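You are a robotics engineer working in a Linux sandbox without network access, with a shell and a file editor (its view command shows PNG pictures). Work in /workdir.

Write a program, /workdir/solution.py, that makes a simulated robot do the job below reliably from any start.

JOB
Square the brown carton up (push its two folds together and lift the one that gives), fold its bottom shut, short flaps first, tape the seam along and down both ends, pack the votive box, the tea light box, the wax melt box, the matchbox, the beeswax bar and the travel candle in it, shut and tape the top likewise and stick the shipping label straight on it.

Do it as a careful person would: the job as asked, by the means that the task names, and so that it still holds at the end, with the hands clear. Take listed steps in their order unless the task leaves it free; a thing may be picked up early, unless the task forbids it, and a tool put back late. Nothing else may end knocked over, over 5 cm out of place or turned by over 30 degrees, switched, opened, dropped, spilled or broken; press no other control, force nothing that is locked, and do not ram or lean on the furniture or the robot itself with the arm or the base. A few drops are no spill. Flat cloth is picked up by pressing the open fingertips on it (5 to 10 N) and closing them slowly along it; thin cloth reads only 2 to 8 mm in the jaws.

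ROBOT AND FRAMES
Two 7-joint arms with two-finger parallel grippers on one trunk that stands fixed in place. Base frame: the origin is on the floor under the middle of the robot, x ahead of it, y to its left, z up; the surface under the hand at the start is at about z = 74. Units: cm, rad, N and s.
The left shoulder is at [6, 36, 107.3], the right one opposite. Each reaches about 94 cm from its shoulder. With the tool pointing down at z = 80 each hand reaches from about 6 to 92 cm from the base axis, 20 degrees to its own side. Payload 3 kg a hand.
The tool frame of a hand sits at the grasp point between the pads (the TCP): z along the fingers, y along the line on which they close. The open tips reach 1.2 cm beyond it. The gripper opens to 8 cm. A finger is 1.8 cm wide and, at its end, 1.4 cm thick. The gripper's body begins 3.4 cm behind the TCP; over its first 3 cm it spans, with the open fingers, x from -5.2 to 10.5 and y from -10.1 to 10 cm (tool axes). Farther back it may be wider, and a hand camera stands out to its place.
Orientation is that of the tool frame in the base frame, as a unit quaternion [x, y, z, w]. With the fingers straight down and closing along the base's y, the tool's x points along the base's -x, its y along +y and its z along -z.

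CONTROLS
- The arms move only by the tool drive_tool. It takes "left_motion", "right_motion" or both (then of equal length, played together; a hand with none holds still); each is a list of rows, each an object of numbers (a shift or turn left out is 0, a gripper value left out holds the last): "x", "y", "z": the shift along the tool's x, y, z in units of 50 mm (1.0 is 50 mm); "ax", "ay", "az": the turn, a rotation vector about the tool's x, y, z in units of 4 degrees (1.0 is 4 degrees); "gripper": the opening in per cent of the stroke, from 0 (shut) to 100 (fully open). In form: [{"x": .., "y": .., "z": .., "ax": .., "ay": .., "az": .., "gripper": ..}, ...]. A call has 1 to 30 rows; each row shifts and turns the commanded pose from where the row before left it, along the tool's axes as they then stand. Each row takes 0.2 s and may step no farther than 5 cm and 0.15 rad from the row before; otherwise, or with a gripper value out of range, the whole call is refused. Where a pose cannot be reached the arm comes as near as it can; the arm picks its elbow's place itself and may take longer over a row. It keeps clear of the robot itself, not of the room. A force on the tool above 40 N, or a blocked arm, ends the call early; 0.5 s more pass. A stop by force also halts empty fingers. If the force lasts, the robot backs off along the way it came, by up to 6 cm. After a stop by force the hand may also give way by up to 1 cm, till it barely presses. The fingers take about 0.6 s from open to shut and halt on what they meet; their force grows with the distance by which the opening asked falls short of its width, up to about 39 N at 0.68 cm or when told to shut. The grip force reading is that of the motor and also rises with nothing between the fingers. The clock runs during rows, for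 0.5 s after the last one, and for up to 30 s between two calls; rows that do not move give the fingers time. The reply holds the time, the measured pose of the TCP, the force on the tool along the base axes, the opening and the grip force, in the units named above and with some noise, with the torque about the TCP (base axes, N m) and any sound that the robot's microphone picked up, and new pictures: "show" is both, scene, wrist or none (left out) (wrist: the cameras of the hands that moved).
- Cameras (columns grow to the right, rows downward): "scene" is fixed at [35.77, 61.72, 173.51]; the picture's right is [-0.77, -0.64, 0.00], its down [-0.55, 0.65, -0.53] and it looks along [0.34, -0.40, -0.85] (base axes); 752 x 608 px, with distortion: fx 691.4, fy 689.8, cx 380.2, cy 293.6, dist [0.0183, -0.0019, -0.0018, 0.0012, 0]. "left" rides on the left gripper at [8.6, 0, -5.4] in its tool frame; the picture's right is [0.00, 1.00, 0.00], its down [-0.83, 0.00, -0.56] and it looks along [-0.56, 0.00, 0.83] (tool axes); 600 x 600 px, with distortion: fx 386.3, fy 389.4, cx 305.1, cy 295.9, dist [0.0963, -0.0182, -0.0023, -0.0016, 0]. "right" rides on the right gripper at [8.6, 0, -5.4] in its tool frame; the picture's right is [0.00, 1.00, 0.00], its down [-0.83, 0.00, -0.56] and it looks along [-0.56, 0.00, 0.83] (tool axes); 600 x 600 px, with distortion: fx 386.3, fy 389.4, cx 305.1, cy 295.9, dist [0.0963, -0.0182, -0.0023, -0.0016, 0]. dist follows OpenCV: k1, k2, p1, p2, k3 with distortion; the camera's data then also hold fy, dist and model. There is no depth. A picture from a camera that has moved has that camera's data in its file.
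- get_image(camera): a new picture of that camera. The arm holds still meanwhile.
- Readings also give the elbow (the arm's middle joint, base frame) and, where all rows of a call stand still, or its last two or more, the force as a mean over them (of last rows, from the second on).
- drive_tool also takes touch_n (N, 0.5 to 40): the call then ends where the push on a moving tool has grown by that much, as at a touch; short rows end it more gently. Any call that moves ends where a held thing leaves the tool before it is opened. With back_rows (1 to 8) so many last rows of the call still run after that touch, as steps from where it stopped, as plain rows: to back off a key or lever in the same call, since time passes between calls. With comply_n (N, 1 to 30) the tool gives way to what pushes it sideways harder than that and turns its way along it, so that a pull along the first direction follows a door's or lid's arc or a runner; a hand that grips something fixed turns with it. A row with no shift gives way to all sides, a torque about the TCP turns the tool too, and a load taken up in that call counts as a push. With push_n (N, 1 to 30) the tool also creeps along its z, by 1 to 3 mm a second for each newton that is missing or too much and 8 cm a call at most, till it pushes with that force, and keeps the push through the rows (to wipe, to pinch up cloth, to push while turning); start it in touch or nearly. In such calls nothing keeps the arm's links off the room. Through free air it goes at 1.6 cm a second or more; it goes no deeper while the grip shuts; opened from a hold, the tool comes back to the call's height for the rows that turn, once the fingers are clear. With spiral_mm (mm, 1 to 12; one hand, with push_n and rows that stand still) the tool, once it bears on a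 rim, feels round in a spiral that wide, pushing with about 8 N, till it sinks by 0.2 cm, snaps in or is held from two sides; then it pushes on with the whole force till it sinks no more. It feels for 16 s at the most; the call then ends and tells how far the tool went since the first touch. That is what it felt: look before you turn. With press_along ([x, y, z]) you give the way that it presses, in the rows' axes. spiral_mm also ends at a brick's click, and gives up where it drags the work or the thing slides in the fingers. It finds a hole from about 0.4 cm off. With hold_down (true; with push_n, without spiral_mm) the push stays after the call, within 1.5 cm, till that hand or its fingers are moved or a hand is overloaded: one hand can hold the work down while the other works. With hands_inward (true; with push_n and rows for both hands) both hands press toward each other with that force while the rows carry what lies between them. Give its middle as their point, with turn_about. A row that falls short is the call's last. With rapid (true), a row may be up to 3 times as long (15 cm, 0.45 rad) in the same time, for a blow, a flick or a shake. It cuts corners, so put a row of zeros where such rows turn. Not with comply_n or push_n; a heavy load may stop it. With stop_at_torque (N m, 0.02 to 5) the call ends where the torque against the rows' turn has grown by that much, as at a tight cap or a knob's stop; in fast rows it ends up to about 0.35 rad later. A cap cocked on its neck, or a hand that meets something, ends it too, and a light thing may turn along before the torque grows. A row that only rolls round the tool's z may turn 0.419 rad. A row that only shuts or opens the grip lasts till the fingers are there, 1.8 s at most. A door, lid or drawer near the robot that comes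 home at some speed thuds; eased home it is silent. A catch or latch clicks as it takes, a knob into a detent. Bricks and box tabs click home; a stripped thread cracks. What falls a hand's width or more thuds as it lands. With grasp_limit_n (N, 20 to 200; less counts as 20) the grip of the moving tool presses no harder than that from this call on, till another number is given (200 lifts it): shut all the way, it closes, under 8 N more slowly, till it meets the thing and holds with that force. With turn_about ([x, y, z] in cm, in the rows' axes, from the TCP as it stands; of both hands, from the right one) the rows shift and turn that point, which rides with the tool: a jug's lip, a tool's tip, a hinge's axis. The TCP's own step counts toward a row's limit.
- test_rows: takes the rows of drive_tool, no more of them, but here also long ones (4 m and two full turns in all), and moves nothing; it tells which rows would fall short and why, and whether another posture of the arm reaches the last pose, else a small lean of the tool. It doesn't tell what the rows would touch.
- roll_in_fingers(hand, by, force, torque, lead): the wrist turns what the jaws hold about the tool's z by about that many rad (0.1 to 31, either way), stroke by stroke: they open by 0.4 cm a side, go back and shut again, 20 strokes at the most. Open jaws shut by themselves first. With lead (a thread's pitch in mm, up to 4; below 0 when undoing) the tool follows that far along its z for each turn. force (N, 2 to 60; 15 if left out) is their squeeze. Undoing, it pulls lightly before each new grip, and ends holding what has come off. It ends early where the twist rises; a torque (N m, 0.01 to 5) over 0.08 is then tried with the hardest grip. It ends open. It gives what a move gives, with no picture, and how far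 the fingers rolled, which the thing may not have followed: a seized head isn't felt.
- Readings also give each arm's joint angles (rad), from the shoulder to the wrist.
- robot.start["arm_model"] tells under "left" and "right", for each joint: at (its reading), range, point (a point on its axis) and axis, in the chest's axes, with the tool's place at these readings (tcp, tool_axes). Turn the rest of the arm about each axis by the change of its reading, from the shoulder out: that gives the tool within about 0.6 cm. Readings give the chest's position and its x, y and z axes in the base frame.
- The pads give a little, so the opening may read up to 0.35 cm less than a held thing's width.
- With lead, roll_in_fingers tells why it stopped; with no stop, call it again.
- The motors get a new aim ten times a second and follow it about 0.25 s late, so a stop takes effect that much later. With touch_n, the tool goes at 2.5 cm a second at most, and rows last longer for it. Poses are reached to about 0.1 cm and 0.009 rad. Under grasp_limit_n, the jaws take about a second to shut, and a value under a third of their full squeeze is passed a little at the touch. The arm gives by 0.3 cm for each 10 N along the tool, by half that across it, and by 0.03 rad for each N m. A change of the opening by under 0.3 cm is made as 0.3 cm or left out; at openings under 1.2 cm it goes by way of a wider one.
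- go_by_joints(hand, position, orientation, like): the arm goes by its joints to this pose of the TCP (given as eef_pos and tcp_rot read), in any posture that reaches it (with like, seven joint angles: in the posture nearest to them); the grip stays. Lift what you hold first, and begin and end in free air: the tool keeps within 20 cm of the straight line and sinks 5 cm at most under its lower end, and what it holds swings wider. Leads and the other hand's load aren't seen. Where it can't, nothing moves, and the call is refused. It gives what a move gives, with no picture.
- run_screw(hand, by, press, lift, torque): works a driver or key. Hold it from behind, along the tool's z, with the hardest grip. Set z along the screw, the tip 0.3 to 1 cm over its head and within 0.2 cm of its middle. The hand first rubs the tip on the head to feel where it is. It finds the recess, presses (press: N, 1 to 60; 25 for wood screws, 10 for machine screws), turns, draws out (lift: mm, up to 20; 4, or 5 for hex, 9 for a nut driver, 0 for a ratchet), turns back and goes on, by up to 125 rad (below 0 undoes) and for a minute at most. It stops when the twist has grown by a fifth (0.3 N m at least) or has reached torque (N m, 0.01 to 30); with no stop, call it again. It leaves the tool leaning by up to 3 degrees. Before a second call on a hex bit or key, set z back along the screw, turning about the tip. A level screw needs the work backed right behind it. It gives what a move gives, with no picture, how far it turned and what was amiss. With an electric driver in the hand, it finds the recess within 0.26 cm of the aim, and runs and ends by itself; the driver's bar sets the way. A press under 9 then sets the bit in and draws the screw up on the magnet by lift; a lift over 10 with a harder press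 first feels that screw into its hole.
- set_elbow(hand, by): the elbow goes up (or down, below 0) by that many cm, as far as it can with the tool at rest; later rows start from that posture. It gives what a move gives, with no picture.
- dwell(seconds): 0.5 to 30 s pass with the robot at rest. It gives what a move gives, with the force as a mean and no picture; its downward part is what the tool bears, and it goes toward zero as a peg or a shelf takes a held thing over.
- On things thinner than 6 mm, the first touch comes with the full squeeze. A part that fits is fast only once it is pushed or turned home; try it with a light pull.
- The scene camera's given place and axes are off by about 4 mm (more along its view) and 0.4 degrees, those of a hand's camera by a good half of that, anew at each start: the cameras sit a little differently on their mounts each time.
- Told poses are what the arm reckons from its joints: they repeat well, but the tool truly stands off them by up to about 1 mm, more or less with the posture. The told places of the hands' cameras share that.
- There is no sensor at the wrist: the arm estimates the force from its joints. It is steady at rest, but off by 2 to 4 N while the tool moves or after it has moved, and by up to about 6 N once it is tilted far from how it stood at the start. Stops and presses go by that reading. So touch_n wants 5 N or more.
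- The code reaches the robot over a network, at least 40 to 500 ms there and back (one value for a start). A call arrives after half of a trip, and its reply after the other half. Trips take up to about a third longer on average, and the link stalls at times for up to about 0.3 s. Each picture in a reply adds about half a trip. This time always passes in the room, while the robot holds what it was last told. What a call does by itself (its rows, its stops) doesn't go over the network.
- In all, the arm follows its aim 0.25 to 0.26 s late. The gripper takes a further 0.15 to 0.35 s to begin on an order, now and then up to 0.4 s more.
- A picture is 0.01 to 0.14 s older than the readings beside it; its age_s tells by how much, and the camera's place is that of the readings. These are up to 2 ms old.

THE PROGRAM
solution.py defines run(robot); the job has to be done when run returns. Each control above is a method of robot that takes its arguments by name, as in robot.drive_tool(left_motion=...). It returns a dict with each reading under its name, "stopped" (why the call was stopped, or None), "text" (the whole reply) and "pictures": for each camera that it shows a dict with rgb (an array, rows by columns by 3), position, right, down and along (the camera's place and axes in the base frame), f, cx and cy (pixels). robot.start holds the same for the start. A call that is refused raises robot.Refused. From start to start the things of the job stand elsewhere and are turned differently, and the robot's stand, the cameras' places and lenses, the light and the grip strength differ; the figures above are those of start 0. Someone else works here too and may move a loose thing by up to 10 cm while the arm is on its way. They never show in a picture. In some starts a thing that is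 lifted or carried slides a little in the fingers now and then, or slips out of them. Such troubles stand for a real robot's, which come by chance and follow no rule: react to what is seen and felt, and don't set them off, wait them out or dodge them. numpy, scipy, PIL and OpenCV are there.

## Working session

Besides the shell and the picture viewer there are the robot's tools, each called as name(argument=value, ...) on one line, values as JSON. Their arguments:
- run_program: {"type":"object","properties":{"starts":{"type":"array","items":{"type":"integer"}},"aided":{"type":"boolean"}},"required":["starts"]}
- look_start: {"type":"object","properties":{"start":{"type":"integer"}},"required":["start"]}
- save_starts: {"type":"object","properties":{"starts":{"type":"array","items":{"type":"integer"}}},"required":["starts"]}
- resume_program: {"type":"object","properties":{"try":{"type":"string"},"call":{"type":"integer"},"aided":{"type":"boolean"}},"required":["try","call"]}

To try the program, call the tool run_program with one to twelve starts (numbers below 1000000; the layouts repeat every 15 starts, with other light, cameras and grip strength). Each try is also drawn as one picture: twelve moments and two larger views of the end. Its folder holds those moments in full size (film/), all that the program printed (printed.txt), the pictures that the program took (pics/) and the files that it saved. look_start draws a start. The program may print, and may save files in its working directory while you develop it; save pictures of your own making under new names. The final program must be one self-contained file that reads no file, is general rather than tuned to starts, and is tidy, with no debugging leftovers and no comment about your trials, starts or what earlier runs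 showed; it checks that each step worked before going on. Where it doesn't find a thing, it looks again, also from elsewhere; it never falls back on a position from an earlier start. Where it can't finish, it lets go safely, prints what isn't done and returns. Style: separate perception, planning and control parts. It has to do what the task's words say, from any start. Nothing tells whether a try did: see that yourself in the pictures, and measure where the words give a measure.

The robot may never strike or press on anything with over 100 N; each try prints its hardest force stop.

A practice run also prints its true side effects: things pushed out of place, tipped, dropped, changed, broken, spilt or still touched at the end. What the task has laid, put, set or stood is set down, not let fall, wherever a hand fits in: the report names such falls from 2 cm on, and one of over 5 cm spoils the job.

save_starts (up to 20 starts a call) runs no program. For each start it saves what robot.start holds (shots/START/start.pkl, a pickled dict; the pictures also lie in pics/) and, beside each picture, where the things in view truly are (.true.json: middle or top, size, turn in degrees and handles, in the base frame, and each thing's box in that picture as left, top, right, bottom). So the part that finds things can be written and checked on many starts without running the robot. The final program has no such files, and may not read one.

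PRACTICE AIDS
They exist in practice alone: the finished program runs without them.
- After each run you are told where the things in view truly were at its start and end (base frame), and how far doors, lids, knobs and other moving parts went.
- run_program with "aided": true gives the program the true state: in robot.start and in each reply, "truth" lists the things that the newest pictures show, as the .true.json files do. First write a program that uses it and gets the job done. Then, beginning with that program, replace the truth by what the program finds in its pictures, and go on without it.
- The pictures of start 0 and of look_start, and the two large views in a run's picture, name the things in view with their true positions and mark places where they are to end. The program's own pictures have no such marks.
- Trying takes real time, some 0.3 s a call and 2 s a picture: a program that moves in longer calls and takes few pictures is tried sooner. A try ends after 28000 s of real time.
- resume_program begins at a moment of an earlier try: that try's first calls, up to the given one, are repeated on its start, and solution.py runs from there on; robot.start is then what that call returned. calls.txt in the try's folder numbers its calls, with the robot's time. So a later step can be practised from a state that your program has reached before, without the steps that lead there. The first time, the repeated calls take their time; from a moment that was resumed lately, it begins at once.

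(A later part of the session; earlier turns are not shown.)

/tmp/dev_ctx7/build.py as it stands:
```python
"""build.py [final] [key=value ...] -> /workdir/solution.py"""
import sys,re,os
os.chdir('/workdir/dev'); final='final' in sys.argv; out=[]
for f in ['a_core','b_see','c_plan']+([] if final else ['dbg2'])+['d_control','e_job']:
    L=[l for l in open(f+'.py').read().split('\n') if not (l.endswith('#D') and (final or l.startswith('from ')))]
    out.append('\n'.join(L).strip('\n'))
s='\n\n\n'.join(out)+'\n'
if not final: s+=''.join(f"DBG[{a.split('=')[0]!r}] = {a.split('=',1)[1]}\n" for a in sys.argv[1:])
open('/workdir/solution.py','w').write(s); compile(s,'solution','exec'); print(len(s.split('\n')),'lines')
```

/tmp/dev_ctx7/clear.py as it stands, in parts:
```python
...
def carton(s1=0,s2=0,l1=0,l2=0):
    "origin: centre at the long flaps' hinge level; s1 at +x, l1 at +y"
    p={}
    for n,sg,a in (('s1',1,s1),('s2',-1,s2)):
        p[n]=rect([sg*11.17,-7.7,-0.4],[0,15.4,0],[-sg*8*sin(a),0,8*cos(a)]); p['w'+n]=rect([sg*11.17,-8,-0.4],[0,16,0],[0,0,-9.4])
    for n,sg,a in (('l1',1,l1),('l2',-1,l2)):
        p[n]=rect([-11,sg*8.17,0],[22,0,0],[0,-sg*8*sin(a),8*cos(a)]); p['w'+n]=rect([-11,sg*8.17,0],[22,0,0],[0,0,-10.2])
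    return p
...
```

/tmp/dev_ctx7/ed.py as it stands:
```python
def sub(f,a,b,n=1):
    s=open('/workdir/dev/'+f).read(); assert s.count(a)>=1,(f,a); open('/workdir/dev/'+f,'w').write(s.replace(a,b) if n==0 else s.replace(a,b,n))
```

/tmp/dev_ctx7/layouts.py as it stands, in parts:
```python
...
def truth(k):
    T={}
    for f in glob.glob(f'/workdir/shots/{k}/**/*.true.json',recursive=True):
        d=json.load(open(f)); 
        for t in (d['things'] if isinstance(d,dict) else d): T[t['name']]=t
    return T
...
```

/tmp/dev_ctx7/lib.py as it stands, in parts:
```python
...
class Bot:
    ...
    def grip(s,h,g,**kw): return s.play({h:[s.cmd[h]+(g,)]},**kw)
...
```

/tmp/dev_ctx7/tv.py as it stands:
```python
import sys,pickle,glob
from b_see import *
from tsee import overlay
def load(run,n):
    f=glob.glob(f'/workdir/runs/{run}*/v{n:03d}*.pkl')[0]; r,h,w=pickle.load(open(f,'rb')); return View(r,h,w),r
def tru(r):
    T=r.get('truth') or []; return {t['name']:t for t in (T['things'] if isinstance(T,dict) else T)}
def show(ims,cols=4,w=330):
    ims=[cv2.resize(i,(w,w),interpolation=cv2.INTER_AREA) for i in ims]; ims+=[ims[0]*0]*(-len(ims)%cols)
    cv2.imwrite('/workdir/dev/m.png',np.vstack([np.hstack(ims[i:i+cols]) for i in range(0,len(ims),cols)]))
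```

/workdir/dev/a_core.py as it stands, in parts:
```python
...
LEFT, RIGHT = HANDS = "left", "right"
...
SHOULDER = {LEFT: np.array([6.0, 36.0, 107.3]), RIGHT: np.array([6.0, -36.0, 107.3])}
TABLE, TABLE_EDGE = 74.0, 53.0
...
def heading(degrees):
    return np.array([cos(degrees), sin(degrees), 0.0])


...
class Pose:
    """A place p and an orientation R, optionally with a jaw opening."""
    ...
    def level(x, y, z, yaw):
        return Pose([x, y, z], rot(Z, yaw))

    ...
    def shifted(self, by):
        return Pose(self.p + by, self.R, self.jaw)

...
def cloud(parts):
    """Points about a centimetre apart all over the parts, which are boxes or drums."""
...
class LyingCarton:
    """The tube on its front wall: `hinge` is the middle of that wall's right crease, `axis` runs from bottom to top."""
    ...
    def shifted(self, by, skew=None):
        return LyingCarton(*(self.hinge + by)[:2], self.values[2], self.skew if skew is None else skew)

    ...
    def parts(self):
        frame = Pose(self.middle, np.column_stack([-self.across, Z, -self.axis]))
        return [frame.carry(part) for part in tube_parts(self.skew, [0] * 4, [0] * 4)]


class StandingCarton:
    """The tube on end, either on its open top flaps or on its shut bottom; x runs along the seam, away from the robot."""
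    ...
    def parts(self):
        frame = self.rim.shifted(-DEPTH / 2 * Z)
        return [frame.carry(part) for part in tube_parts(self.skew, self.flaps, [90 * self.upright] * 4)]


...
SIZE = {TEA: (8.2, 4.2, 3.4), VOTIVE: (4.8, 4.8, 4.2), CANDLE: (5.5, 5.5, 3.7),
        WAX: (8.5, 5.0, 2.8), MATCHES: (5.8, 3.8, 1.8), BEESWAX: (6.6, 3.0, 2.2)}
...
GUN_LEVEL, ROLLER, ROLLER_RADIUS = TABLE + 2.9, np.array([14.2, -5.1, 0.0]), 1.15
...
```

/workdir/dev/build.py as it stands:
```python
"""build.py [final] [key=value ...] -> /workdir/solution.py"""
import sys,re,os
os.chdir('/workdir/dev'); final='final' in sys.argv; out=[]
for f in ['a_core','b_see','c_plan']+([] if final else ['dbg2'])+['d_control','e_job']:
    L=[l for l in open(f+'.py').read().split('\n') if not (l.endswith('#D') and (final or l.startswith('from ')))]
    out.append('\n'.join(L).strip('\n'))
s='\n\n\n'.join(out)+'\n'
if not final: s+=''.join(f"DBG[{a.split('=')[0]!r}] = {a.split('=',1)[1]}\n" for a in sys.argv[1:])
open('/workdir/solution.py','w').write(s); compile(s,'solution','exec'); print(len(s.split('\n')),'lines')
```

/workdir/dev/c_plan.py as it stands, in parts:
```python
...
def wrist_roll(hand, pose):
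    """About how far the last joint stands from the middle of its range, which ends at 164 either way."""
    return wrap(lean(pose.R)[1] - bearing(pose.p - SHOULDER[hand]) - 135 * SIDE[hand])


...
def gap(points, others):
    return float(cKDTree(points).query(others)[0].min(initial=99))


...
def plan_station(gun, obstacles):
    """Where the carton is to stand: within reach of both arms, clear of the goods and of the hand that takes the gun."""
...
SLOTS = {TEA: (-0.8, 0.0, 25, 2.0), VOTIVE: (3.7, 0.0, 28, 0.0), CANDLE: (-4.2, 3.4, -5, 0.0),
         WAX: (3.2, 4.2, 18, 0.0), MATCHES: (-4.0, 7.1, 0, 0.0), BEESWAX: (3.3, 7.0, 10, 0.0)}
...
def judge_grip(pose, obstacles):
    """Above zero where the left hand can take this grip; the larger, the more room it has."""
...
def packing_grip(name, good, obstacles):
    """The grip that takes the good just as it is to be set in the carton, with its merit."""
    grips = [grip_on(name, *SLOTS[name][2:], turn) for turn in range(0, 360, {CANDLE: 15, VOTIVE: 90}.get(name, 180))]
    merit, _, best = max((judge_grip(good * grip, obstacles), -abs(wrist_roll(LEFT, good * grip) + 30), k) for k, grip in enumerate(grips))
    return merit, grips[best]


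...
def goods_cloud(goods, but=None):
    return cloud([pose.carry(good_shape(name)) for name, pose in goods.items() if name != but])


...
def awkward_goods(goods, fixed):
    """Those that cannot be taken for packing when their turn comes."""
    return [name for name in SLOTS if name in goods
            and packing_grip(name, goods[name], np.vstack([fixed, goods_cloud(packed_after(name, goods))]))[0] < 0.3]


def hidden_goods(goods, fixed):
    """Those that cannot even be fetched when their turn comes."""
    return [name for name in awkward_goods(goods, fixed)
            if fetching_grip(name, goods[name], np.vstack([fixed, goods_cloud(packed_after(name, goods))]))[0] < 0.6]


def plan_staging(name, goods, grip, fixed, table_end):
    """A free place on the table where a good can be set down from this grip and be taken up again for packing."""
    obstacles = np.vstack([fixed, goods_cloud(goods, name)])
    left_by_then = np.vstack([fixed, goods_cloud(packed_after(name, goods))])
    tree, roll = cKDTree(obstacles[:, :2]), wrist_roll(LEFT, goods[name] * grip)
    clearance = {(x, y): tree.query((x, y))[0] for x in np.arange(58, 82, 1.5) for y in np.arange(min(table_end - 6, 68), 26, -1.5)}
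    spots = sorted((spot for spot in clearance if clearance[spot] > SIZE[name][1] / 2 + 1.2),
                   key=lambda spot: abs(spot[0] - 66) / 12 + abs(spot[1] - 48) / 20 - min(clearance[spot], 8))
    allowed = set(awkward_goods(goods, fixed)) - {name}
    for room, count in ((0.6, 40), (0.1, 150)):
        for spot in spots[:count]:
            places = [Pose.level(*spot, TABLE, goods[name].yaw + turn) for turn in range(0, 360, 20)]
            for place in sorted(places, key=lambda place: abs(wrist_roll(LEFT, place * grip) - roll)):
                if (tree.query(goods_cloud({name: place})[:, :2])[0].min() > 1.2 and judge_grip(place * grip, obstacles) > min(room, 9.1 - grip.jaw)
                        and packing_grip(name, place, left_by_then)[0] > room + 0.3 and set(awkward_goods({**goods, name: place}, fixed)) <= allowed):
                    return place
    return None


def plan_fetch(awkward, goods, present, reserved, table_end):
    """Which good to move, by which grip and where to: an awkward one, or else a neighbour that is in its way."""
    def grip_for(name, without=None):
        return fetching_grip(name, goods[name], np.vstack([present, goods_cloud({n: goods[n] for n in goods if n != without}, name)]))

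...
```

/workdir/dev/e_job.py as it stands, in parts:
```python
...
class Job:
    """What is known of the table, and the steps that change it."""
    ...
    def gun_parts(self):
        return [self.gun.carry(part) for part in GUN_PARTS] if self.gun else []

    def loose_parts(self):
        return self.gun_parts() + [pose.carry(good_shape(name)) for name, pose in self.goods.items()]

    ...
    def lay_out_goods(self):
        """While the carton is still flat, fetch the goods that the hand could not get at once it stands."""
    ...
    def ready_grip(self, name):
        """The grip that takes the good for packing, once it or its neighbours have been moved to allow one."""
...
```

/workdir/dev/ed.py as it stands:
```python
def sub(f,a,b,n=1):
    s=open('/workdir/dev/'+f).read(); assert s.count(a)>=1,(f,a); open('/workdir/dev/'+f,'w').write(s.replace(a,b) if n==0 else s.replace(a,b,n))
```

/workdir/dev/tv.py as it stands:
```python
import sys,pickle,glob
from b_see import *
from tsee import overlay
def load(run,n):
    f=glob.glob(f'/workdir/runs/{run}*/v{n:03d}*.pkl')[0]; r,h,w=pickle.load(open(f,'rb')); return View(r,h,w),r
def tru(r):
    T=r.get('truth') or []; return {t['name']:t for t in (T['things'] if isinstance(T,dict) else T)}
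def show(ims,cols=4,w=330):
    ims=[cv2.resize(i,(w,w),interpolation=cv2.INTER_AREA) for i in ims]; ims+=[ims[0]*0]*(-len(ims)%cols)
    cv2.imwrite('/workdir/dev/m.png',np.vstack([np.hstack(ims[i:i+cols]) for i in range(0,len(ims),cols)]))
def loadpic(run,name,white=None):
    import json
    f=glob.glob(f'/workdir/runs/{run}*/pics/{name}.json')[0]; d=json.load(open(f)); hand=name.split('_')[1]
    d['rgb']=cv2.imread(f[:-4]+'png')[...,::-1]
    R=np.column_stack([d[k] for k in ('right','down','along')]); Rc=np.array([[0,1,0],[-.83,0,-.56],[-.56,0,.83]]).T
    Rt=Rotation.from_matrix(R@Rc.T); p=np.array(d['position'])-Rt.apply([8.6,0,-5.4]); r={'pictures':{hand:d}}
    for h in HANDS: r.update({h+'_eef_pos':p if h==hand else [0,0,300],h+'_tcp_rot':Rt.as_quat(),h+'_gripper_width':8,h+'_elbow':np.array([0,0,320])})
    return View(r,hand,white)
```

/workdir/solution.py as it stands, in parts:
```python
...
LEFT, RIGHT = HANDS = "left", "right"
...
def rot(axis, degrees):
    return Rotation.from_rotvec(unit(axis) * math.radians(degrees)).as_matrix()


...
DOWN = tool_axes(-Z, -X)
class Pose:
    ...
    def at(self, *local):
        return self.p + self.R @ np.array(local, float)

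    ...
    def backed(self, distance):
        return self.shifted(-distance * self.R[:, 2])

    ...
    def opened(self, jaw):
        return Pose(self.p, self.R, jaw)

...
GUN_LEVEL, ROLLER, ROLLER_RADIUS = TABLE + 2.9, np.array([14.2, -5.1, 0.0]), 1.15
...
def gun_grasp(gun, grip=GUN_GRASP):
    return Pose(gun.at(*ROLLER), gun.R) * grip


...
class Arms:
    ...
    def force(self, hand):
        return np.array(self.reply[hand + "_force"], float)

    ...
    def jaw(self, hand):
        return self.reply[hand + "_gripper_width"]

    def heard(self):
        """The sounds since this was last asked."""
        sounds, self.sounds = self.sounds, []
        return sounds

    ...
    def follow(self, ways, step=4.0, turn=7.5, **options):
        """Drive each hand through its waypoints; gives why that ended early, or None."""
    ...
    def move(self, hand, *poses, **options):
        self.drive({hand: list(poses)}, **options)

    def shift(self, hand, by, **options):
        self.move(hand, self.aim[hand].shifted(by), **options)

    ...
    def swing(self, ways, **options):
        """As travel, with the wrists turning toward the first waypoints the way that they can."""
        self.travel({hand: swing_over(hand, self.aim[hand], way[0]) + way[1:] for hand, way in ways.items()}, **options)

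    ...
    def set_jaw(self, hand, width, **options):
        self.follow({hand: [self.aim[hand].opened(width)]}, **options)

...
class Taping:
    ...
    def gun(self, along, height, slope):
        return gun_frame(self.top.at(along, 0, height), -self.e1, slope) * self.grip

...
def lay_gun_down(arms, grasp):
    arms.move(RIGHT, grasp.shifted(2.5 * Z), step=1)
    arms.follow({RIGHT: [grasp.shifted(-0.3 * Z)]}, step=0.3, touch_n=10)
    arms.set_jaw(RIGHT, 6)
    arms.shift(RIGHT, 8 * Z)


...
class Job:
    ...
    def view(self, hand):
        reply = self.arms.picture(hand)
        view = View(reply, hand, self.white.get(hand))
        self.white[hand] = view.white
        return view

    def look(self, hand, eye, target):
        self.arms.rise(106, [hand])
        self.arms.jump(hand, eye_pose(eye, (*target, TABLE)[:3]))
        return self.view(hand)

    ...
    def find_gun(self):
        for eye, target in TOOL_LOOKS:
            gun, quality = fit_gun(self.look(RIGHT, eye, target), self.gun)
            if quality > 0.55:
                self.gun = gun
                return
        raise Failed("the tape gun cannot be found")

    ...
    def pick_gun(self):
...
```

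```bash
cd /workdir/dev; cat > tplan.py <<'E'
import time,pickle,sys,types
import e_job
from e_job import *
from layouts import truth
END=[67.5,67.5,67.5,57.5,57.5,67.5,78,57.5,57.5,57.5,67.5,57.5,57.5,67.5,57.5]
e_job.say=lambda *a,**k:None
def sim(k,seed=None,move=True):
    T={**truth(k+15),**truth(k)}; t=T['brown carton']; yaw=t['yaw']+90
    J=Job.__new__(Job); J.packed=[]; J.table_end=END[k]
    J.carton=c=LyingCarton(*(np.array(t['centre'])-11*heading(yaw+90))[:2],yaw,2)
    g=T.get('red tape gun'); J.gun=Pose.level(*g['centre'][:2],GUN_LEVEL,g['yaw']) if g else Pose.level(74,-22,GUN_LEVEL,5)
    J.goods=goods={n:Pose.level(*T[n]['centre'][:2],74,T[n]['yaw']) for n in SIZE}
    t0=time.time(); G=cloud(J.gun_parts()); J.station=plan_station(J.gun,G); o=f"{k}/{seed}"
    r=np.random.default_rng((seed or 0)*15+k)
    if seed is not None:
        e=r.normal(0,0.3,3)*[1,1,0]
        for n in goods: goods[n]=goods[n].shifted(e)
    if seed is not None and move:
        n=list(SIZE)[r.integers(6)]; now=np.vstack([G,cloud(c.parts())])
        while 1:
            p=goods[n].p+r.uniform(4,10)*heading(r.uniform(0,360)); P=Pose.level(*p,goods[n].yaw+r.uniform(-25,25))
            if gap(goods_cloud({n:P}),np.vstack([now,goods_cloud(goods,n)]))>1.5 and 57<p[0]<95 and p[1]<END[k]-4: break
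        goods[n]=P; o+=f" [{n[:3]} {p[0]:.0f},{p[1]:.0f} D{np.linalg.norm((p-SHOULDER[LEFT])[:2]):.0f}]"
    def do(n,gr,pl):
        nonlocal o
        mer=judge_grip(goods[n]*gr,np.vstack([cloud(J.carton.parts()),G,goods_cloud(goods,n)]))
        o+=f" {n[:3]}:{mer:.1f}t{math.degrees(math.asin(gr.R[2,0])):.0f}r{math.degrees(math.asin(gr.R[2,1])):.0f}>{pl.p[0]:.0f},{pl.p[1]:.0f}"; goods[n]=pl
    J.move_good=do; J.find_goods=lambda n:None
    J.lay_out_goods(); o+=' |'; ok=True
    J.station=plan_station(J.gun,cloud(J.loose_parts())); J.carton=StandingCarton(True,*J.station.p[:2],0,90,0,-55,0,-55)
    for n in SLOTS:
        try: J.ready_grip(n)
        except Failed: o+=f' NONE {n}'; ok=False
        del goods[n]; J.packed.append(n)
    return ok,o+f" {time.time()-t0:.0f}s"
if __name__=='__main__':
  if len(sys.argv)<2:
    for k in range(15): print(sim(k)[1])
  else:
    n=0
    for s in range(int(sys.argv[1]),int(sys.argv[2])):
        for k in (eval(sys.argv[4]) if len(sys.argv)>4 else range(15)):
            ok,o=sim(k,s,sys.argv[3]=='m'); n+=1
            if not ok: print(o,flush=True)
    print(n,'cases')
E
(./rp tplan.py 0 3 n > /tmp/a1 & ./rp tplan.py 3 6 n > /tmp/a2; wait); cat /tmp/a1 /tmp/a2
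```

```text
12/0 bee:0.6t20r0>64,52 | wax:1.0t-10r0>66,40 NONE matchbox 16s
45 cases
45 cases
```

```bash
cd /workdir/dev; cat > /tmp/e1.py <<'E'
from ed import sub
sub('c_plan.py','''    allowed = set(awkward_goods(goods, fixed)) - {name}
    for room, count in ((0.6, 40), (0.1, 150)):
        for spot in spots[:count]:
            places = [Pose.level(*spot, TABLE, goods[name].yaw + turn) for turn in range(0, 360, 20)]
            for place in sorted(places, key=lambda place: abs(wrist_roll(LEFT, place * grip) - roll)):
                if (tree.query(goods_cloud({name: place})[:, :2])[0].min() > 1.2 and judge_grip(place * grip, obstacles) > min(room, 9.1 - grip.jaw)
                        and packing_grip(name, place, left_by_then)[0] > room + 0.3 and set(awkward_goods({**goods, name: place}, fixed)) <= allowed):
                    return place
    return None
''','''    allowed = set(awkward_goods(goods, fixed)) - {name}

    def free_places(room, count):
        for spot in spots[:count]:
            places = [Pose.level(*spot, TABLE, goods[name].yaw + turn) for turn in range(0, 360, 20)]
            for place in sorted(places, key=lambda place: abs(wrist_roll(LEFT, place * grip) - roll)):
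                if tree.query(goods_cloud({name: place})[:, :2])[0].min() > 1.2 and judge_grip(place * grip, obstacles) > min(room, 9.1 - grip.jaw):
                    yield place

    for room, count, hindered in ((0.6, 40, allowed), (0.1, 150, allowed), (0.1, 300, set(goods))):
        for place in free_places(room, count):
            if packing_grip(name, place, left_by_then)[0] > room + 0.3 and set(awkward_goods({**goods, name: place}, fixed)) <= hindered:
                return place
    return next(free_places(0.3, 300), None) if name in hidden_goods(goods, fixed) else None
''')
E
./rp /tmp/e1.py; ./rp tplan.py 0 1 n "[12]"; cat > /tmp/t2.py <<'E'
from tplan import *
print(sim(12,0,False)[1])
E
./rp /tmp/t2.py; (./rp tplan.py 0 5 m > /tmp/a1 & ./rp tplan.py 5 10 m > /tmp/a2; wait); cat /tmp/a1 /tmp/a2
```

```text
1 cases
12/0 bee:0.6t20r0>64,52 mat:0.5t45r0>60,30 | wax:1.0t-10r0>66,40 mat:0.9t0r0>66,40 30s
10/0 [wax 93,52 D89] mat:0.3t40r0>66,52 | NONE wax melt box 4s
8/1 [wax 94,32 D88] bee:1.0t40r6>73,48 | vot:0.9t-10r0>66,40 NONE wax melt box 4s
10/3 [mat 95,14 D92] wax:0.5t-26r12>67,51 | NONE matchbox 3s
75 cases
9/8 [bee 93,8 D92] | vot:1.0t-20r0>60,48 wax:1.0t0r0>66,48 mat:0.7t-27r0>66,48 NONE beeswax bar 2s
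75 cases
```

```bash
cd /workdir/dev; ls ../runs/071_start23/*.pkl | grep '/v' | sed 's/.*\///' | tr '\n' ' '; cat ../runs/071_start23/log.txt | tail -n 12 | cut -c1-300; tail -n 14 ../runs/066_start18/log.txt | cut -c1-250
```

```text
v002r.pkl v006l.pkl v008l.pkl v010l.pkl v012l.pkl v029l.pkl v031l.pkl v033r.pkl v040l.pkl v042r.pkl v044l.pkl v045r.pkl v062l.pkl v066r.pkl v068l.pkl v069r.pkl v087l.pkl v091r.pkl v093l.pkl v095r.pkl v098l.pkl v099r.pkl v109l.pkl v112r.pkl v114l.pkl v116r.pkl v118l.pkl v119r.pkl v126l.pkl v131r.pkl v133l.pkl v134r.pkl v143l.pkl v148r.pkl v151l.pkl v152r.pkl v158l.pkl v161r.pkl v163l.pkl v164r.pkl v182r.pkl v184r.pkl v187r.pkl v190r.pkl v195r.pkl v196r.pkl v200r.pkl v210r.pkl v213r.pkl v216r.pkl v227r.pkl v230r.pkl v236l.pkl v238r.pkl v241l.pkl v242r.pkl v259r.pkl v261r.pkl v264r.pkl v267r.pkl v270r.pkl [91] stand: C95 66,-9,1 s80; C112 63,8,1 s80; 
[112] shut: C116 63,8,1 s80; ~C131 63,8,-2 s87; !136 shut_long_flaps<shut: right hand out of reach, approached as far as the arm can: row 1 (row 1: the arm would meet the robot's body; short by 1.6 cm and ; 
FAILED@136 right hand out of reach, approached as far as the arm can: row 1 (row  shut_and_tape:1970 shut:1929 shut_long_flaps:1317 move:1100;  L[62.6,11.8,93.2]F[1,-2,6]w8.0 R[45.1,-0.1,101.1]F[-3,2,0]w4.5; !140 let_go: right hand out of reach, approached as far as the arm can: row 1 (row 1: the ar
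FAILED@195 the gun has slid in the fingers ;  L[60.7,7.9,93.9]F[0,0,26]w7.9 R[80.5,4.7,105.9]F[0,0,-1]w2.2; slide-2.3,0; gun-0.1; !219 approach<bring_gun: stopped in row 14 (right hand): the held thing left the tool; the commanded pose is now the measured one; 
FAILED@219 stopped in row 14 (right hand): the held thing left the tool; the comm bring_gun:1963 approach:1394 travel:1112;  L[60.7,7.9,93.9]F[1,-1,25]w7.9 R[79.9,-0.7,98.3]F[2,0,3]w0.0; 
FAILED@219 the gun has slipped out of the fingers put_gun_back:1955;  L[60.7,7.9,93.9]F[1,-1,25]w7.9 R[79.9,-0.7,98.3]F[2,0,3]w0.0; ~!228 pick_gun: right hand out of reach, approached as far as the arm can: row 17 (row 17: the arm is stretched; short by 1.3 cm and 0.105 rad); 
FAILED@228 right hand out of reach, approached as far as the arm can: row 17 (row bring_gun:1961 pick_gun:1937 swing:1125 travel:1112;  L[60.8,7.8,93.9]F[0,0,26]w7.9 R[77.6,-10.3,110.3]F[-2,0,1]w8.0; !231 pick_gun: right hand out of reach, approached as far as the arm can: row 17 (row 17: the arm is
FAILED@231 right hand out of reach, approached as far as the arm can: row 17 (row shut_and_tape:1971 persist:1737 bring_gun:1961 pick_gun:1937 swing:1125 travel:1112;  L[60.8,7.8,93.9]F[2,-1,24]w7.9 R[77.6,-10.2,110.2]F[-1,-1,1]w8.0; C238 62,8,-5 s88; C@259 q0.87 63.9,6.6,-4,89,88,91,90,91 e-0.3,0.5
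FAILED@262 right hand out of reach, approached as far as the arm can: row 17 (row bring_gun:1961 pick_gun:1937 swing:1125 travel:1112;  L[59.2,7.4,93.9]F[-2,2,24]w7.9 R[77.6,-10.1,110.2]F[0,-1,-1]w8.0; !265 pick_gun: right hand out of reach, approached as far as the arm can: row 17 (row 17: the arm 
FAILED@265 right hand out of reach, approached as far as the arm can: row 17 (row bring_gun:1961 pick_gun:1937 swing:1125 travel:1112;  L[59.2,7.4,93.9]F[0,1,23]w8.0 R[77.7,-10.2,110.2]F[-2,-1,0]w8.0; !268 pick_gun: right hand out of reach, approached as far as the arm can: row 17 (row 17: the arm i
FAILED@268 right hand out of reach, approached as far as the arm can: row 17 (row bring_gun:1961 pick_gun:1937 swing:1125 travel:1112;  L[59.2,7.4,93.9]F[-2,2,24]w8.0 R[77.6,-10.1,110.1]F[0,0,0]w8.0; !271 pick_gun: right hand out of reach, approached as far as the arm can: row 17 (row 17: the arm is
FAILED@271 right hand out of reach, approached as far as the arm can: row 17 (row persist:1737 shut_and_tape:1971 persist:1737 bring_gun:1961 pick_gun:1937 swing:1125 travel:1112;  L[59.2,7.4,93.9]F[-1,2,24]w8.0 R[77.6,-10.2,110.2]F[-1,-2,0]w8.0; 

[0] find: end 57.5; C11 73,-2,9 s2; 
[11] lay: bee0.0; 
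[28] square: C32 73,-2,9 s2; drag [0. 3.]; C41 73,0,9 s2; drag [-2.  1.]; C50 71,1,9 s2; C75 68,-10,8 s44; C100 68,-11,9 s78; 
[100] stand: C104 68,-11,9 s78; C122 63,8,1 s78; 
[122] shut: C126 63,8,1 s78; C139 63,8,-3 s87; C160 63,7,-6 s88; !170 up_far_wall<lay: stopped in row 2 (right hand): the held thing left the tool; the commanded pose is now the measured one; 
FAILED@170 stopped in row 2 (right hand): the held thing left the tool; the comma shut_and_tape:1795 lay:1280 up_far_wall:1288 travel:1025;  L[60.8,7.6,93.8]F[-2,0,25]w7.9 R[80.3,4.2,105.8]F[-1,-2,-4]w0.0; C183 62,7,-6 s88; C205 64,6,-4 s88; gun q0.3
FAILED@213 the tape gun cannot be found shut_and_tape:1792 pick_gun:1779;  L[59.3,7.2,93.9]F[-3,0,25]w7.9 R[56.7,-32.2,109.1]F[1,1,2]w8.0; C221 63,6,-5 s88; C243 65,4,-4 s88; gun q0.37; gun q0.09; gun q0.26; gun q0.51; 
FAILED@251 the tape gun cannot be found persist:1609 shut_and_tape:1792 pick_gun:1779;  L[60.3,5.9,93.9]F[-5,-3,25]w7.9 R[56.7,-32.2,109.1]F[1,-1,1]w8.0; 
```

```bash
cd /workdir/dev; cat > /tmp/t3.py <<'E'
from tv import *
import os
ims=[]
for run,n in (('071_start23',187),('071_start23',227),('071_start23',238)):
    v,r=load(run,n); im=r['pictures'][list(r['pictures'])[0]]['rgb'][...,::-1]; ims.append(np.ascontiguousarray(im))
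    g=tru(r).get('red tape gun'); print(n,g and (g['centre'],g['yaw'],g.get('tilt')))
for f in sorted(glob.glob('/workdir/runs/066_start18/v2[01]*r.pkl'))[-3:]:
    r,h,w=pickle.load(open(f,'rb')); g=tru(r).get('red tape gun'); print(f[-10:],g and (g['centre'],g['yaw'],g.get('tilt')))
ims.append(np.ascontiguousarray(r['pictures'][h]['rgb'][...,::-1]))
show(ims,2,500)
E
./rp /tmp/t3.py
```

```text
187 ([80.1, -27.2, 76.9], 16.0, 0)
227 None
238 None
/v209r.pkl None
/v211r.pkl None
/v213r.pkl None
```

View /workdir/dev/m.png

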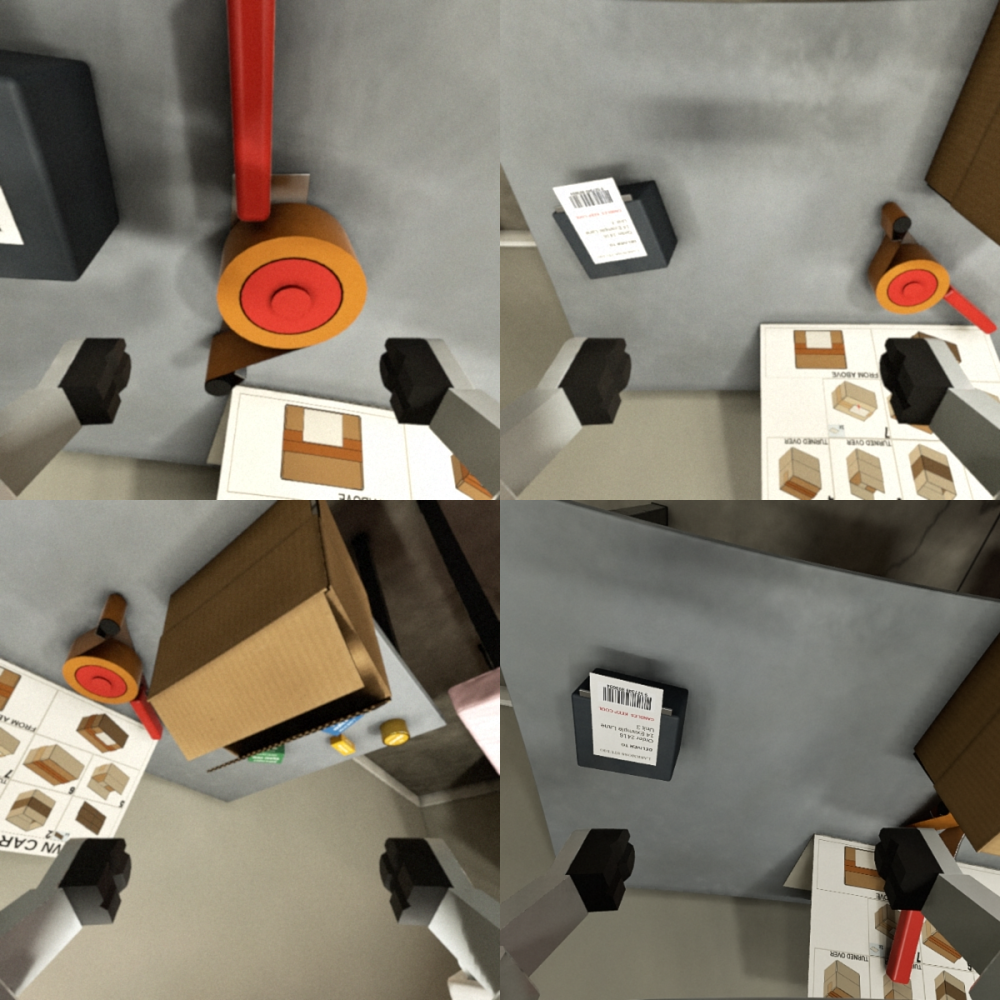

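```bash
cd /workdir/dev; cat > /tmp/t4.py <<'E'
from layouts import truth
for k in range(15):
    T={**truth(k+15),**truth(k)}; g=T.get('red tape gun'); l=T['shipping label']; f=[t for n,t in T.items() if 'leaf' in n or 'sheet' in n]
    print(k,g and (g['centre'][:2],g['yaw']),l['centre'][:2],l['yaw']+90,f and (f[0]['centre'],f[0].get('size'),f[0]['yaw']))
E
./rp /tmp/t4.py
cat > x_roller.py <<'E'
def run(robot):
    job=Job(robot); a=job.arms
    job.find_gun()
    for eye in (job.gun.at(10,-4,14), job.gun.at(6,-16,10)):
        try: job.look(RIGHT, eye, job.gun.at(12,-4,0))
        except Failed as e: print(e)
    for turn,by in ((0,-5*X),(-60,4*Y),(90,-3*X)):
        job.find_gun(); g=job.gun
        R=g.R@rot(Y,-12)@rot(Z,turn)@DOWN
        p=Pose(g.at(*(ROLLER+[0,0,2.6]))+(g.R@[-0.3,0.7,0] if turn==0 else 0),R,7 if turn==0 else 4.5)
        a.swing({RIGHT:[p.shifted(25*Z),p.backed(5)]}); job.view(RIGHT)
        print(turn,a.follow({RIGHT:[p]},step=0.5,touch_n=10)); a.set_jaw(RIGHT,0,grasp_limit_n=20); job.view(RIGHT)
        print('jaw',a.jaw(RIGHT),a.heard())
        print(a.follow({RIGHT:[p.opened(None).shifted(by)]},step=0.7),a.force(RIGHT),a.jaw(RIGHT),a.heard())
        a.set_jaw(RIGHT,p.jaw); a.shift(RIGHT,8*Z,step=1); print(a.heard()); job.view(RIGHT)
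        job.find_gun(); print('moved',(job.gun.at(*ROLLER)-g.at(*ROLLER)).round(1),round(job.gun.yaw-g.yaw))
E
python build.py; cat x_roller.py >> ../solution.py
```

```text
0 ([80.3, -19.6], -4.0) [84.8, -36.6] 4.0 []
1 ([73.9, -19.1], 10.0) [77.5, -34.0] 0.0 []
2 ([74.2, -17.2], 14.0) [76.7, -35.9] 3.0 []
3 ([80.8, -26.3], 10.0) [72.3, -44.7] -4.0 []
4 ([74.2, -29.4], -1.0) [80.3, -47.3] -7.0 []
5 ([73.9, -19.1], 10.0) [77.5, -34.0] 0.0 []
6 ([72.1, -7.9], 12.0) [90.8, -24.8] -6.0 []
7 ([73.4, -29.6], 4.0) [77.3, -46.3] -25.0 []
8 None [76.7, -46.4] 11.0 []
9 ([73.9, -29.1], 10.0) [77.5, -44.0] 0.0 []
10 ([73.9, -19.1], 10.0) [77.5, -34.0] 0.0 []
11 ([73.9, -24.1], 10.0) [77.5, -39.0] 0.0 []
12 None [77.5, -44.0] 0.0 []
13 ([78.5, -17.7], 6.0) [69.4, -37.1] -27.0 []
14 None [69.6, -45.0] 3.0 []
2063 lines
```

run_program(starts=[1], aided=true)

```text
start 1: the program crashed; ended at 21 s after 11 calls; force stops 0; side effects: none; picture: runs/073_start1/film.png
truly, at the start (base frame, cm): brown carton middle [73.0, 18.0, 74.2], turned -90.0 degrees; votive box middle [73.2, 57.1, 76.1], turned 25.0 degrees; brown carton inside top [68.5, 18.0, 82.3], turned -90.0 degrees; tea light box middle [73.5, 46.4, 75.7], turned -29.0 degrees; wax melt box middle [85.4, 47.4, 75.4], turned -173.0 degrees; matchbox middle [67.3, 34.0, 74.9], turned -155.0 degrees; beeswax bar middle [86.1, 36.8, 75.1], turned -153.0 degrees; travel candle middle [65.2, 56.2, 75.8], turned 12.0 degrees; shipping label middle [77.5, -34.0, 81.5], turned -90.0 degrees; red tape gun middle [73.9, -19.1, 76.9], turned 10.0 degrees; brown carton right bottom flap middle [64.3, -1.0, 74.5], turned to -0.0 degrees (shut 90.0, open 0.0); brown carton right wall middle [73.0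, -1.0, 74.5], turned to 2.0 degrees (shut 90.0, open 0.0); brown carton back bottom flap middle [63.9, 2.0, 75.1], turned to 0.0 degrees (shut 90.0, open 0.0); brown carton back wall middle [73.0, 2.0, 75.1], turned to 178.0 degrees (shut 90.0, open 0.0); brown carton right top flap middle [81.7, -1.0, 74.5], turned to -0.0 degrees (shut 90.0, open 0.0); brown carton back top flap middle [82.1, 2.0, 75.1], turned to 0.0 degrees (shut 90.0, open 0.0)
truly, at the end (base frame, cm): brown carton middle [73.0, 18.0, 74.2], turned -90.0 degrees; votive box middle [73.2, 57.1, 76.1], turned 25.0 degrees; brown carton inside top [68.5, 18.0, 82.3], turned -90.0 degrees; tea light box middle [73.5, 46.4, 75.7], turned -29.0 degrees; wax melt box middle [85.4, 47.4, 75.4], turned -173.0 degrees; matchbox middle [67.3, 34.0, 74.9], turned -155.0 degrees; beeswax bar middle [86.1, 36.8, 75.1], turned -153.0 degrees; travel candle middle [65.2, 56.2, 75.8], turned 12.0 degrees; shipping label middle [77.5, -34.0, 81.5], turned -90.0 degrees; red tape gun middle [73.9, -19.1, 76.9], turned 10.0 degrees; label feeder middle [80.1, -34.0, 77.7], turned -90.0 degrees; brown carton right top flap middle [81.7, -1.0, 74.5], turned to -0.0 degrees (shut 90.0, open 0.0); brown carton back top flap middle [82.1, 2.0, 75.1], turned to 0.0 degrees (shut 90.0, open 0.0); brown carton right wall middle [73.0, -1.0, 74.5], turned to 2.0 degrees (shut 90.0, open 0.0); brown carton back wall middle [73.0, 2.0, 75.1], turned to 178.0 degrees (shut 90.0, open 0.0); brown carton left bottom flap middle [64.3, 21.0, 74.8], turned to 0.0 degrees (shut 90.0, open 0.0)
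truly, parts that move: brown carton right bottom flap turns from 90 (shut) to 0 (open) degrees: -0 at the start, -0 to -0 on the way, -0 at the end; brown carton right wall turns from 90 (shut) to 0 (open) degrees: 2 at the start, 2 to 2 on the way, 2 at the end; brown carton back bottom flap turns from 90 (shut) to 0 (open) degrees: 0 at the start, 0 to 0 on the way, 0 at the end; brown carton back wall turns from 90 (shut) to 0 (open) degrees: 178 at the start, 178 to 178 on the way, 178 at the end; brown carton right top flap turns from 90 (shut) to 0 (open) degrees: -0 at the start, -0 to -0 on the way, -0 at the end; brown carton back top flap turns from 90 (shut) to 0 (open) degrees: 0 at the start, 0 to 0 on the way, 0 at the end; brown carton left bottom flap turns from 90 (shut) to 0 (open) degrees: 0 at the start, 0 to 0 on the way, 0 at the end; brown carton front bottom flap turns from 90 (shut) to 0 (open) degrees: 0 at the start, 0 to 0 on the way, 0 at the end
right hand out of reach, approached as far as the arm can: row 7 (row 7: the arm is stretched; short by 1.2 cm and 0.017 rad)
Traceback (most recent call last):
  File "solution.py", line 2073, in run
    a.swing({RIGHT:[p.shifted(25*Z),p.backed(5)]}); job.view(RIGHT)
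    ~~~~~~~^^^^^^^^^^^^^^^^^^^^^^^^^^^^^^^^^^^^^^^
  File "solution.py", line 1130, in swing
    self.travel({hand: swing_over(hand, self.aim[hand], way[0]) + way[1:] for hand, way in ways.items()}, **options)
    ~~~~~~~~~~~^^^^^^^^^^^^^^^^^^^^^^^^^^^^^^^^^^^^^^^^^^^^^^^^^^^^^^^^^^^^^^^^^^^^^^^^^^^^^^^^^^^^^^^^^^^^^^^^^^^^^
  File "solution.py", line 1117, in travel
    self.drive(ways, **options)
    ~~~~~~~~~~^^^^^^^^^^^^^^^^^
  File "solution.py", line 1102, in drive
    raise Stopped(why)
<run_path>.Stopped: right hand out of reach, approached as far as the arm can: row 7 (row 7: the arm is stretched; short by 1.5 cm and 0.017 rad)
```

```bash
cd /workdir/dev; cat > last.py <<'E'
"""last.py RUN n1 n2 ... [cols w]: montage of kept views"""
from tv import *
run=sys.argv[1]; fs=sorted(glob.glob(f'/workdir/runs/{run}*/v*.pkl')); print([f.split('/')[-1][1:-4] for f in fs] if len(fs)<40 else '')
sel=[f for k in sys.argv[2].split(',') for f in ([fs[int(k[1:])]] if k[0]=='i' else [g for g in fs if g.split('/')[-1][1:4]==k.zfill(3)])]
ims=[]
for f in sel:
    r,h,w=pickle.load(open(f,'rb')); ims.append(np.ascontiguousarray(r['pictures'][h]['rgb'][...,::-1]))
show(ims,*map(int,sys.argv[3:]))
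E
./rp last.py 073 i1,i2,i4,i5,i6,i10 3 400
```

```text
['002r', '007r', '010r']Traceback (most recent call last):
  File "/workdir/dev/last.py", line 4, in <module>
    sel=[f for k in sys.argv[2].split(',') for f in ([fs[int(k[1:])]] if k[0]=='i' else [g for g in fs if g.split('/')[-1][1:4]==k.zfill(3)])]
                                                      ~~^^^^^^^^^^^^
IndexError: list index out of range
```

View /workdir/dev/m.png

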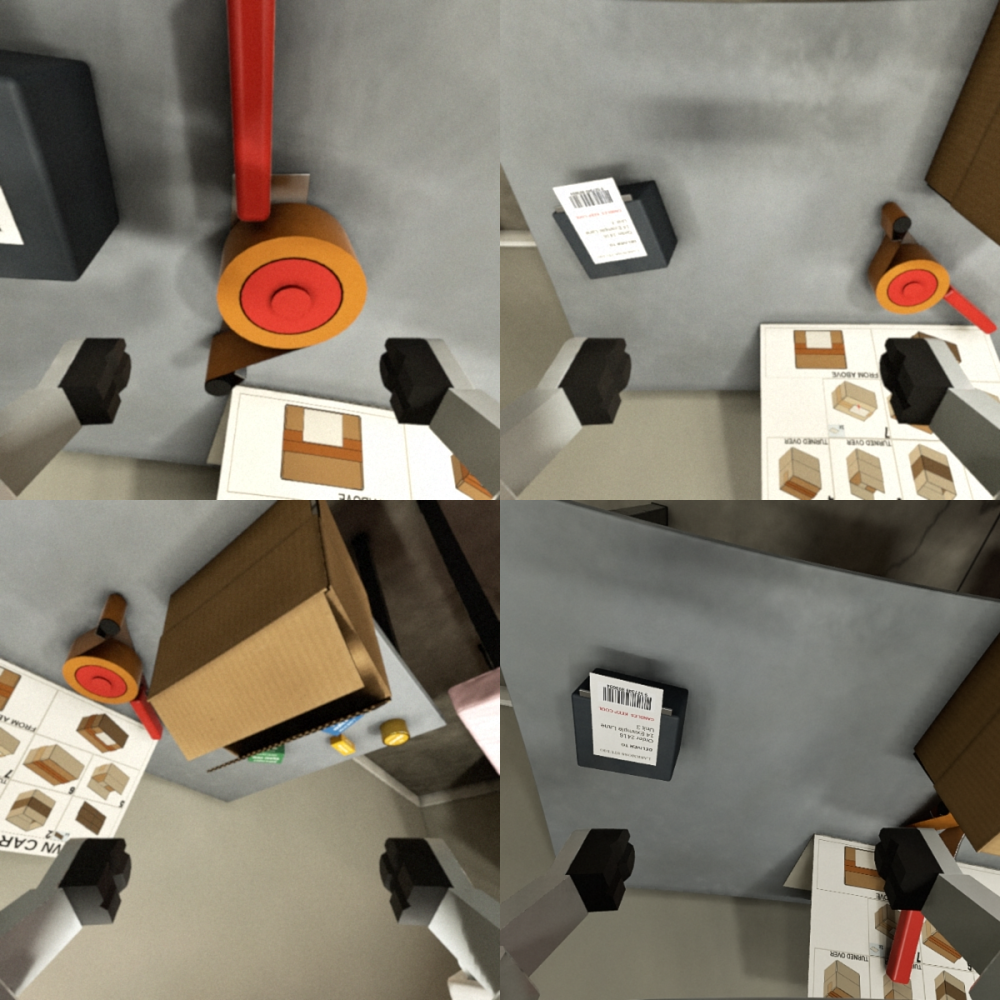

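```bash
cd /workdir/dev; cat > x_roller.py <<'E'
def run(robot):
    job=Job(robot); a=job.arms
    job.pick_gun(); g=gun_grasp(job.gun.shifted(-7*X+3*Y)); a.shift(RIGHT,3*Z); a.move(RIGHT,g.shifted(3*Z)); lay_gun_down(a,g); job.gun=job.gun.shifted(-7*X+3*Y)
    for eye in (job.gun.at(12,-4,16), job.gun.at(6,6,14)):
        try: job.look(RIGHT, eye, job.gun.at(13,-4,0))
        except Failed as e: print(e)
    for turn,by in ((0,4*Y),(-60,-3*X),(90,3*X)):
      try:
        job.find_gun(); g=job.gun
        R=g.R@rot(Y,-12)@rot(Z,turn)@DOWN
        p=Pose(g.at(*(ROLLER+[0,0,2.6]))+(g.R@[-0.3,0.7,0] if turn==0 else 0),R,7 if turn==0 else 4.5)
        a.swing({RIGHT:[p.backed(22),p.backed(5)]}); job.view(RIGHT)
        print(turn,a.follow({RIGHT:[p]},step=0.5,touch_n=10)); a.set_jaw(RIGHT,0,grasp_limit_n=20); job.view(RIGHT)
        print('jaw',a.jaw(RIGHT),a.heard())
        print(a.follow({RIGHT:[p.opened(None).shifted(by)]},step=0.7),a.force(RIGHT),a.jaw(RIGHT),a.heard())
        a.set_jaw(RIGHT,p.jaw); a.shift(RIGHT,8*Z,step=1); print(a.heard()); job.view(RIGHT)
        job.find_gun(); print('moved',(job.gun.at(*ROLLER)-g.at(*ROLLER)).round(1),round(job.gun.yaw-g.yaw))
      except Failed as e: print(e)
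E
python build.py; cat x_roller.py >> ../solution.py
```

```text
2063 lines
```

run_program(starts=[1], aided=true)

```text
start 1: the program ran to its end; ended at 125 s after 72 calls; force stops 0; side effects: none; picture: runs/074_start1/film.png
truly, at the start (base frame, cm): brown carton middle [73.0, 18.0, 74.2], turned -90.0 degrees; votive box middle [73.2, 57.1, 76.1], turned 25.0 degrees; brown carton inside top [68.5, 18.0, 82.3], turned -90.0 degrees; tea light box middle [73.5, 46.4, 75.7], turned -29.0 degrees; wax melt box middle [85.4, 47.4, 75.4], turned -173.0 degrees; matchbox middle [67.3, 34.0, 74.9], turned -155.0 degrees; beeswax bar middle [86.1, 36.8, 75.1], turned -153.0 degrees; travel candle middle [65.2, 56.2, 75.8], turned 12.0 degrees; shipping label middle [77.5, -34.0, 81.5], turned -90.0 degrees; red tape gun middle [73.9, -19.1, 76.9], turned 10.0 degrees; brown carton right bottom flap middle [64.3, -1.0, 74.5], turned to -0.0 degrees (shut 90.0, open 0.0); brown carton right wall middle [73.0, -1.0, 74.5], turned to 2.0 degrees (shut 90.0, open 0.0); brown carton back bottom flap middle [63.9, 2.0, 75.1], turned to 0.0 degrees (shut 90.0, open 0.0); brown carton back wall middle [73.0, 2.0, 75.1], turned to 178.0 degrees (shut 90.0, open 0.0); brown carton right top flap middle [81.7, -1.0, 74.5], turned to -0.0 degrees (shut 90.0, open 0.0); brown carton back top flap middle [82.1, 2.0, 75.1], turned to 0.0 degrees (shut 90.0, open 0.0)
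truly, at the end (base frame, cm): brown carton middle [73.2, 18.3, 74.6], turned -91.0 degrees; votive box middle [73.2, 57.1, 76.1], turned 25.0 degrees; brown carton inside top [68.7, 18.1, 82.7], turned -91.0 degrees; tea light box middle [73.5, 46.4, 75.7], turned -29.0 degrees; wax melt box middle [85.4, 47.4, 75.4], turned -173.0 degrees; matchbox middle [67.3, 34.0, 74.9], turned -155.0 degrees; beeswax bar middle [86.1, 36.8, 75.1], turned -153.0 degrees; travel candle middle [65.2, 56.2, 75.8], turned 12.0 degrees; shipping label middle [77.5, -34.0, 81.5], turned -90.0 degrees; label feeder middle [80.1, -34.0, 77.7], turned -90.0 degrees; brown carton left bottom flap middle [64.5, 21.4, 75.3], turned to 0.0 degrees (shut 90.0, open 0.0); red tape gun middle [62.9, -15.5, 77.0], turned 23.0 degrees; brown carton front bottom flap middle [64.1, 18.5, 74.6], turned to -0.0 degrees (shut 90.0, open 0.0)
truly, parts that move: brown carton right bottom flap turns from 90 (shut) to 0 (open) degrees: -0 at the start, -0 to -0 on the way, 0 at the end; brown carton right wall turns from 90 (shut) to 0 (open) degrees: 2 at the start, 2 to 2 on the way, 2 at the end; brown carton back bottom flap turns from 90 (shut) to 0 (open) degrees: 0 at the start, 0 to 0 on the way, 0 at the end; brown carton back wall turns from 90 (shut) to 0 (open) degrees: 178 at the start, 178 to 178 on the way, 178 at the end; brown carton right top flap turns from 90 (shut) to 0 (open) degrees: -0 at the start, -0 to -0 on the way, 0 at the end; brown carton back top flap turns from 90 (shut) to 0 (open) degrees: 0 at the start, 0 to 0 on the way, 0 at the end; brown carton left bottom flap turns from 90 (shut) to 0 (open) degrees: 0 at the start, 0 to 0 on the way, 0 at the end; brown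 carton front bottom flap turns from 90 (shut) to 0 (open) degrees: 0 at the start, 0 to 0 on the way, -0 at the end
right hand out of reach, approached as far as the arm can: row 6 (row 6: the arm is stretched; short by 1.9 cm and 0.017 rad)
0 None
jaw 2.39 []
None [-1.3 -0.5  3.3] 2.39 []
[]
moved [-0.4  5.1  0. ] 16
-60 None
jaw 2.49 []
None [ 1.  -1.5  3. ] 2.49 []
[]
moved [-3.5  2.   0. ] 8
90 stopped in row 9 (right hand): the force on the tool changed by as much as was asked; the commanded pose now lies on the row's line, as far along as the tool got
jaw 0.0 []
None [-1.3 -2.2  2.1] 0.0 []
[]
moved [-0.8 -2.8  0. ] -10
```

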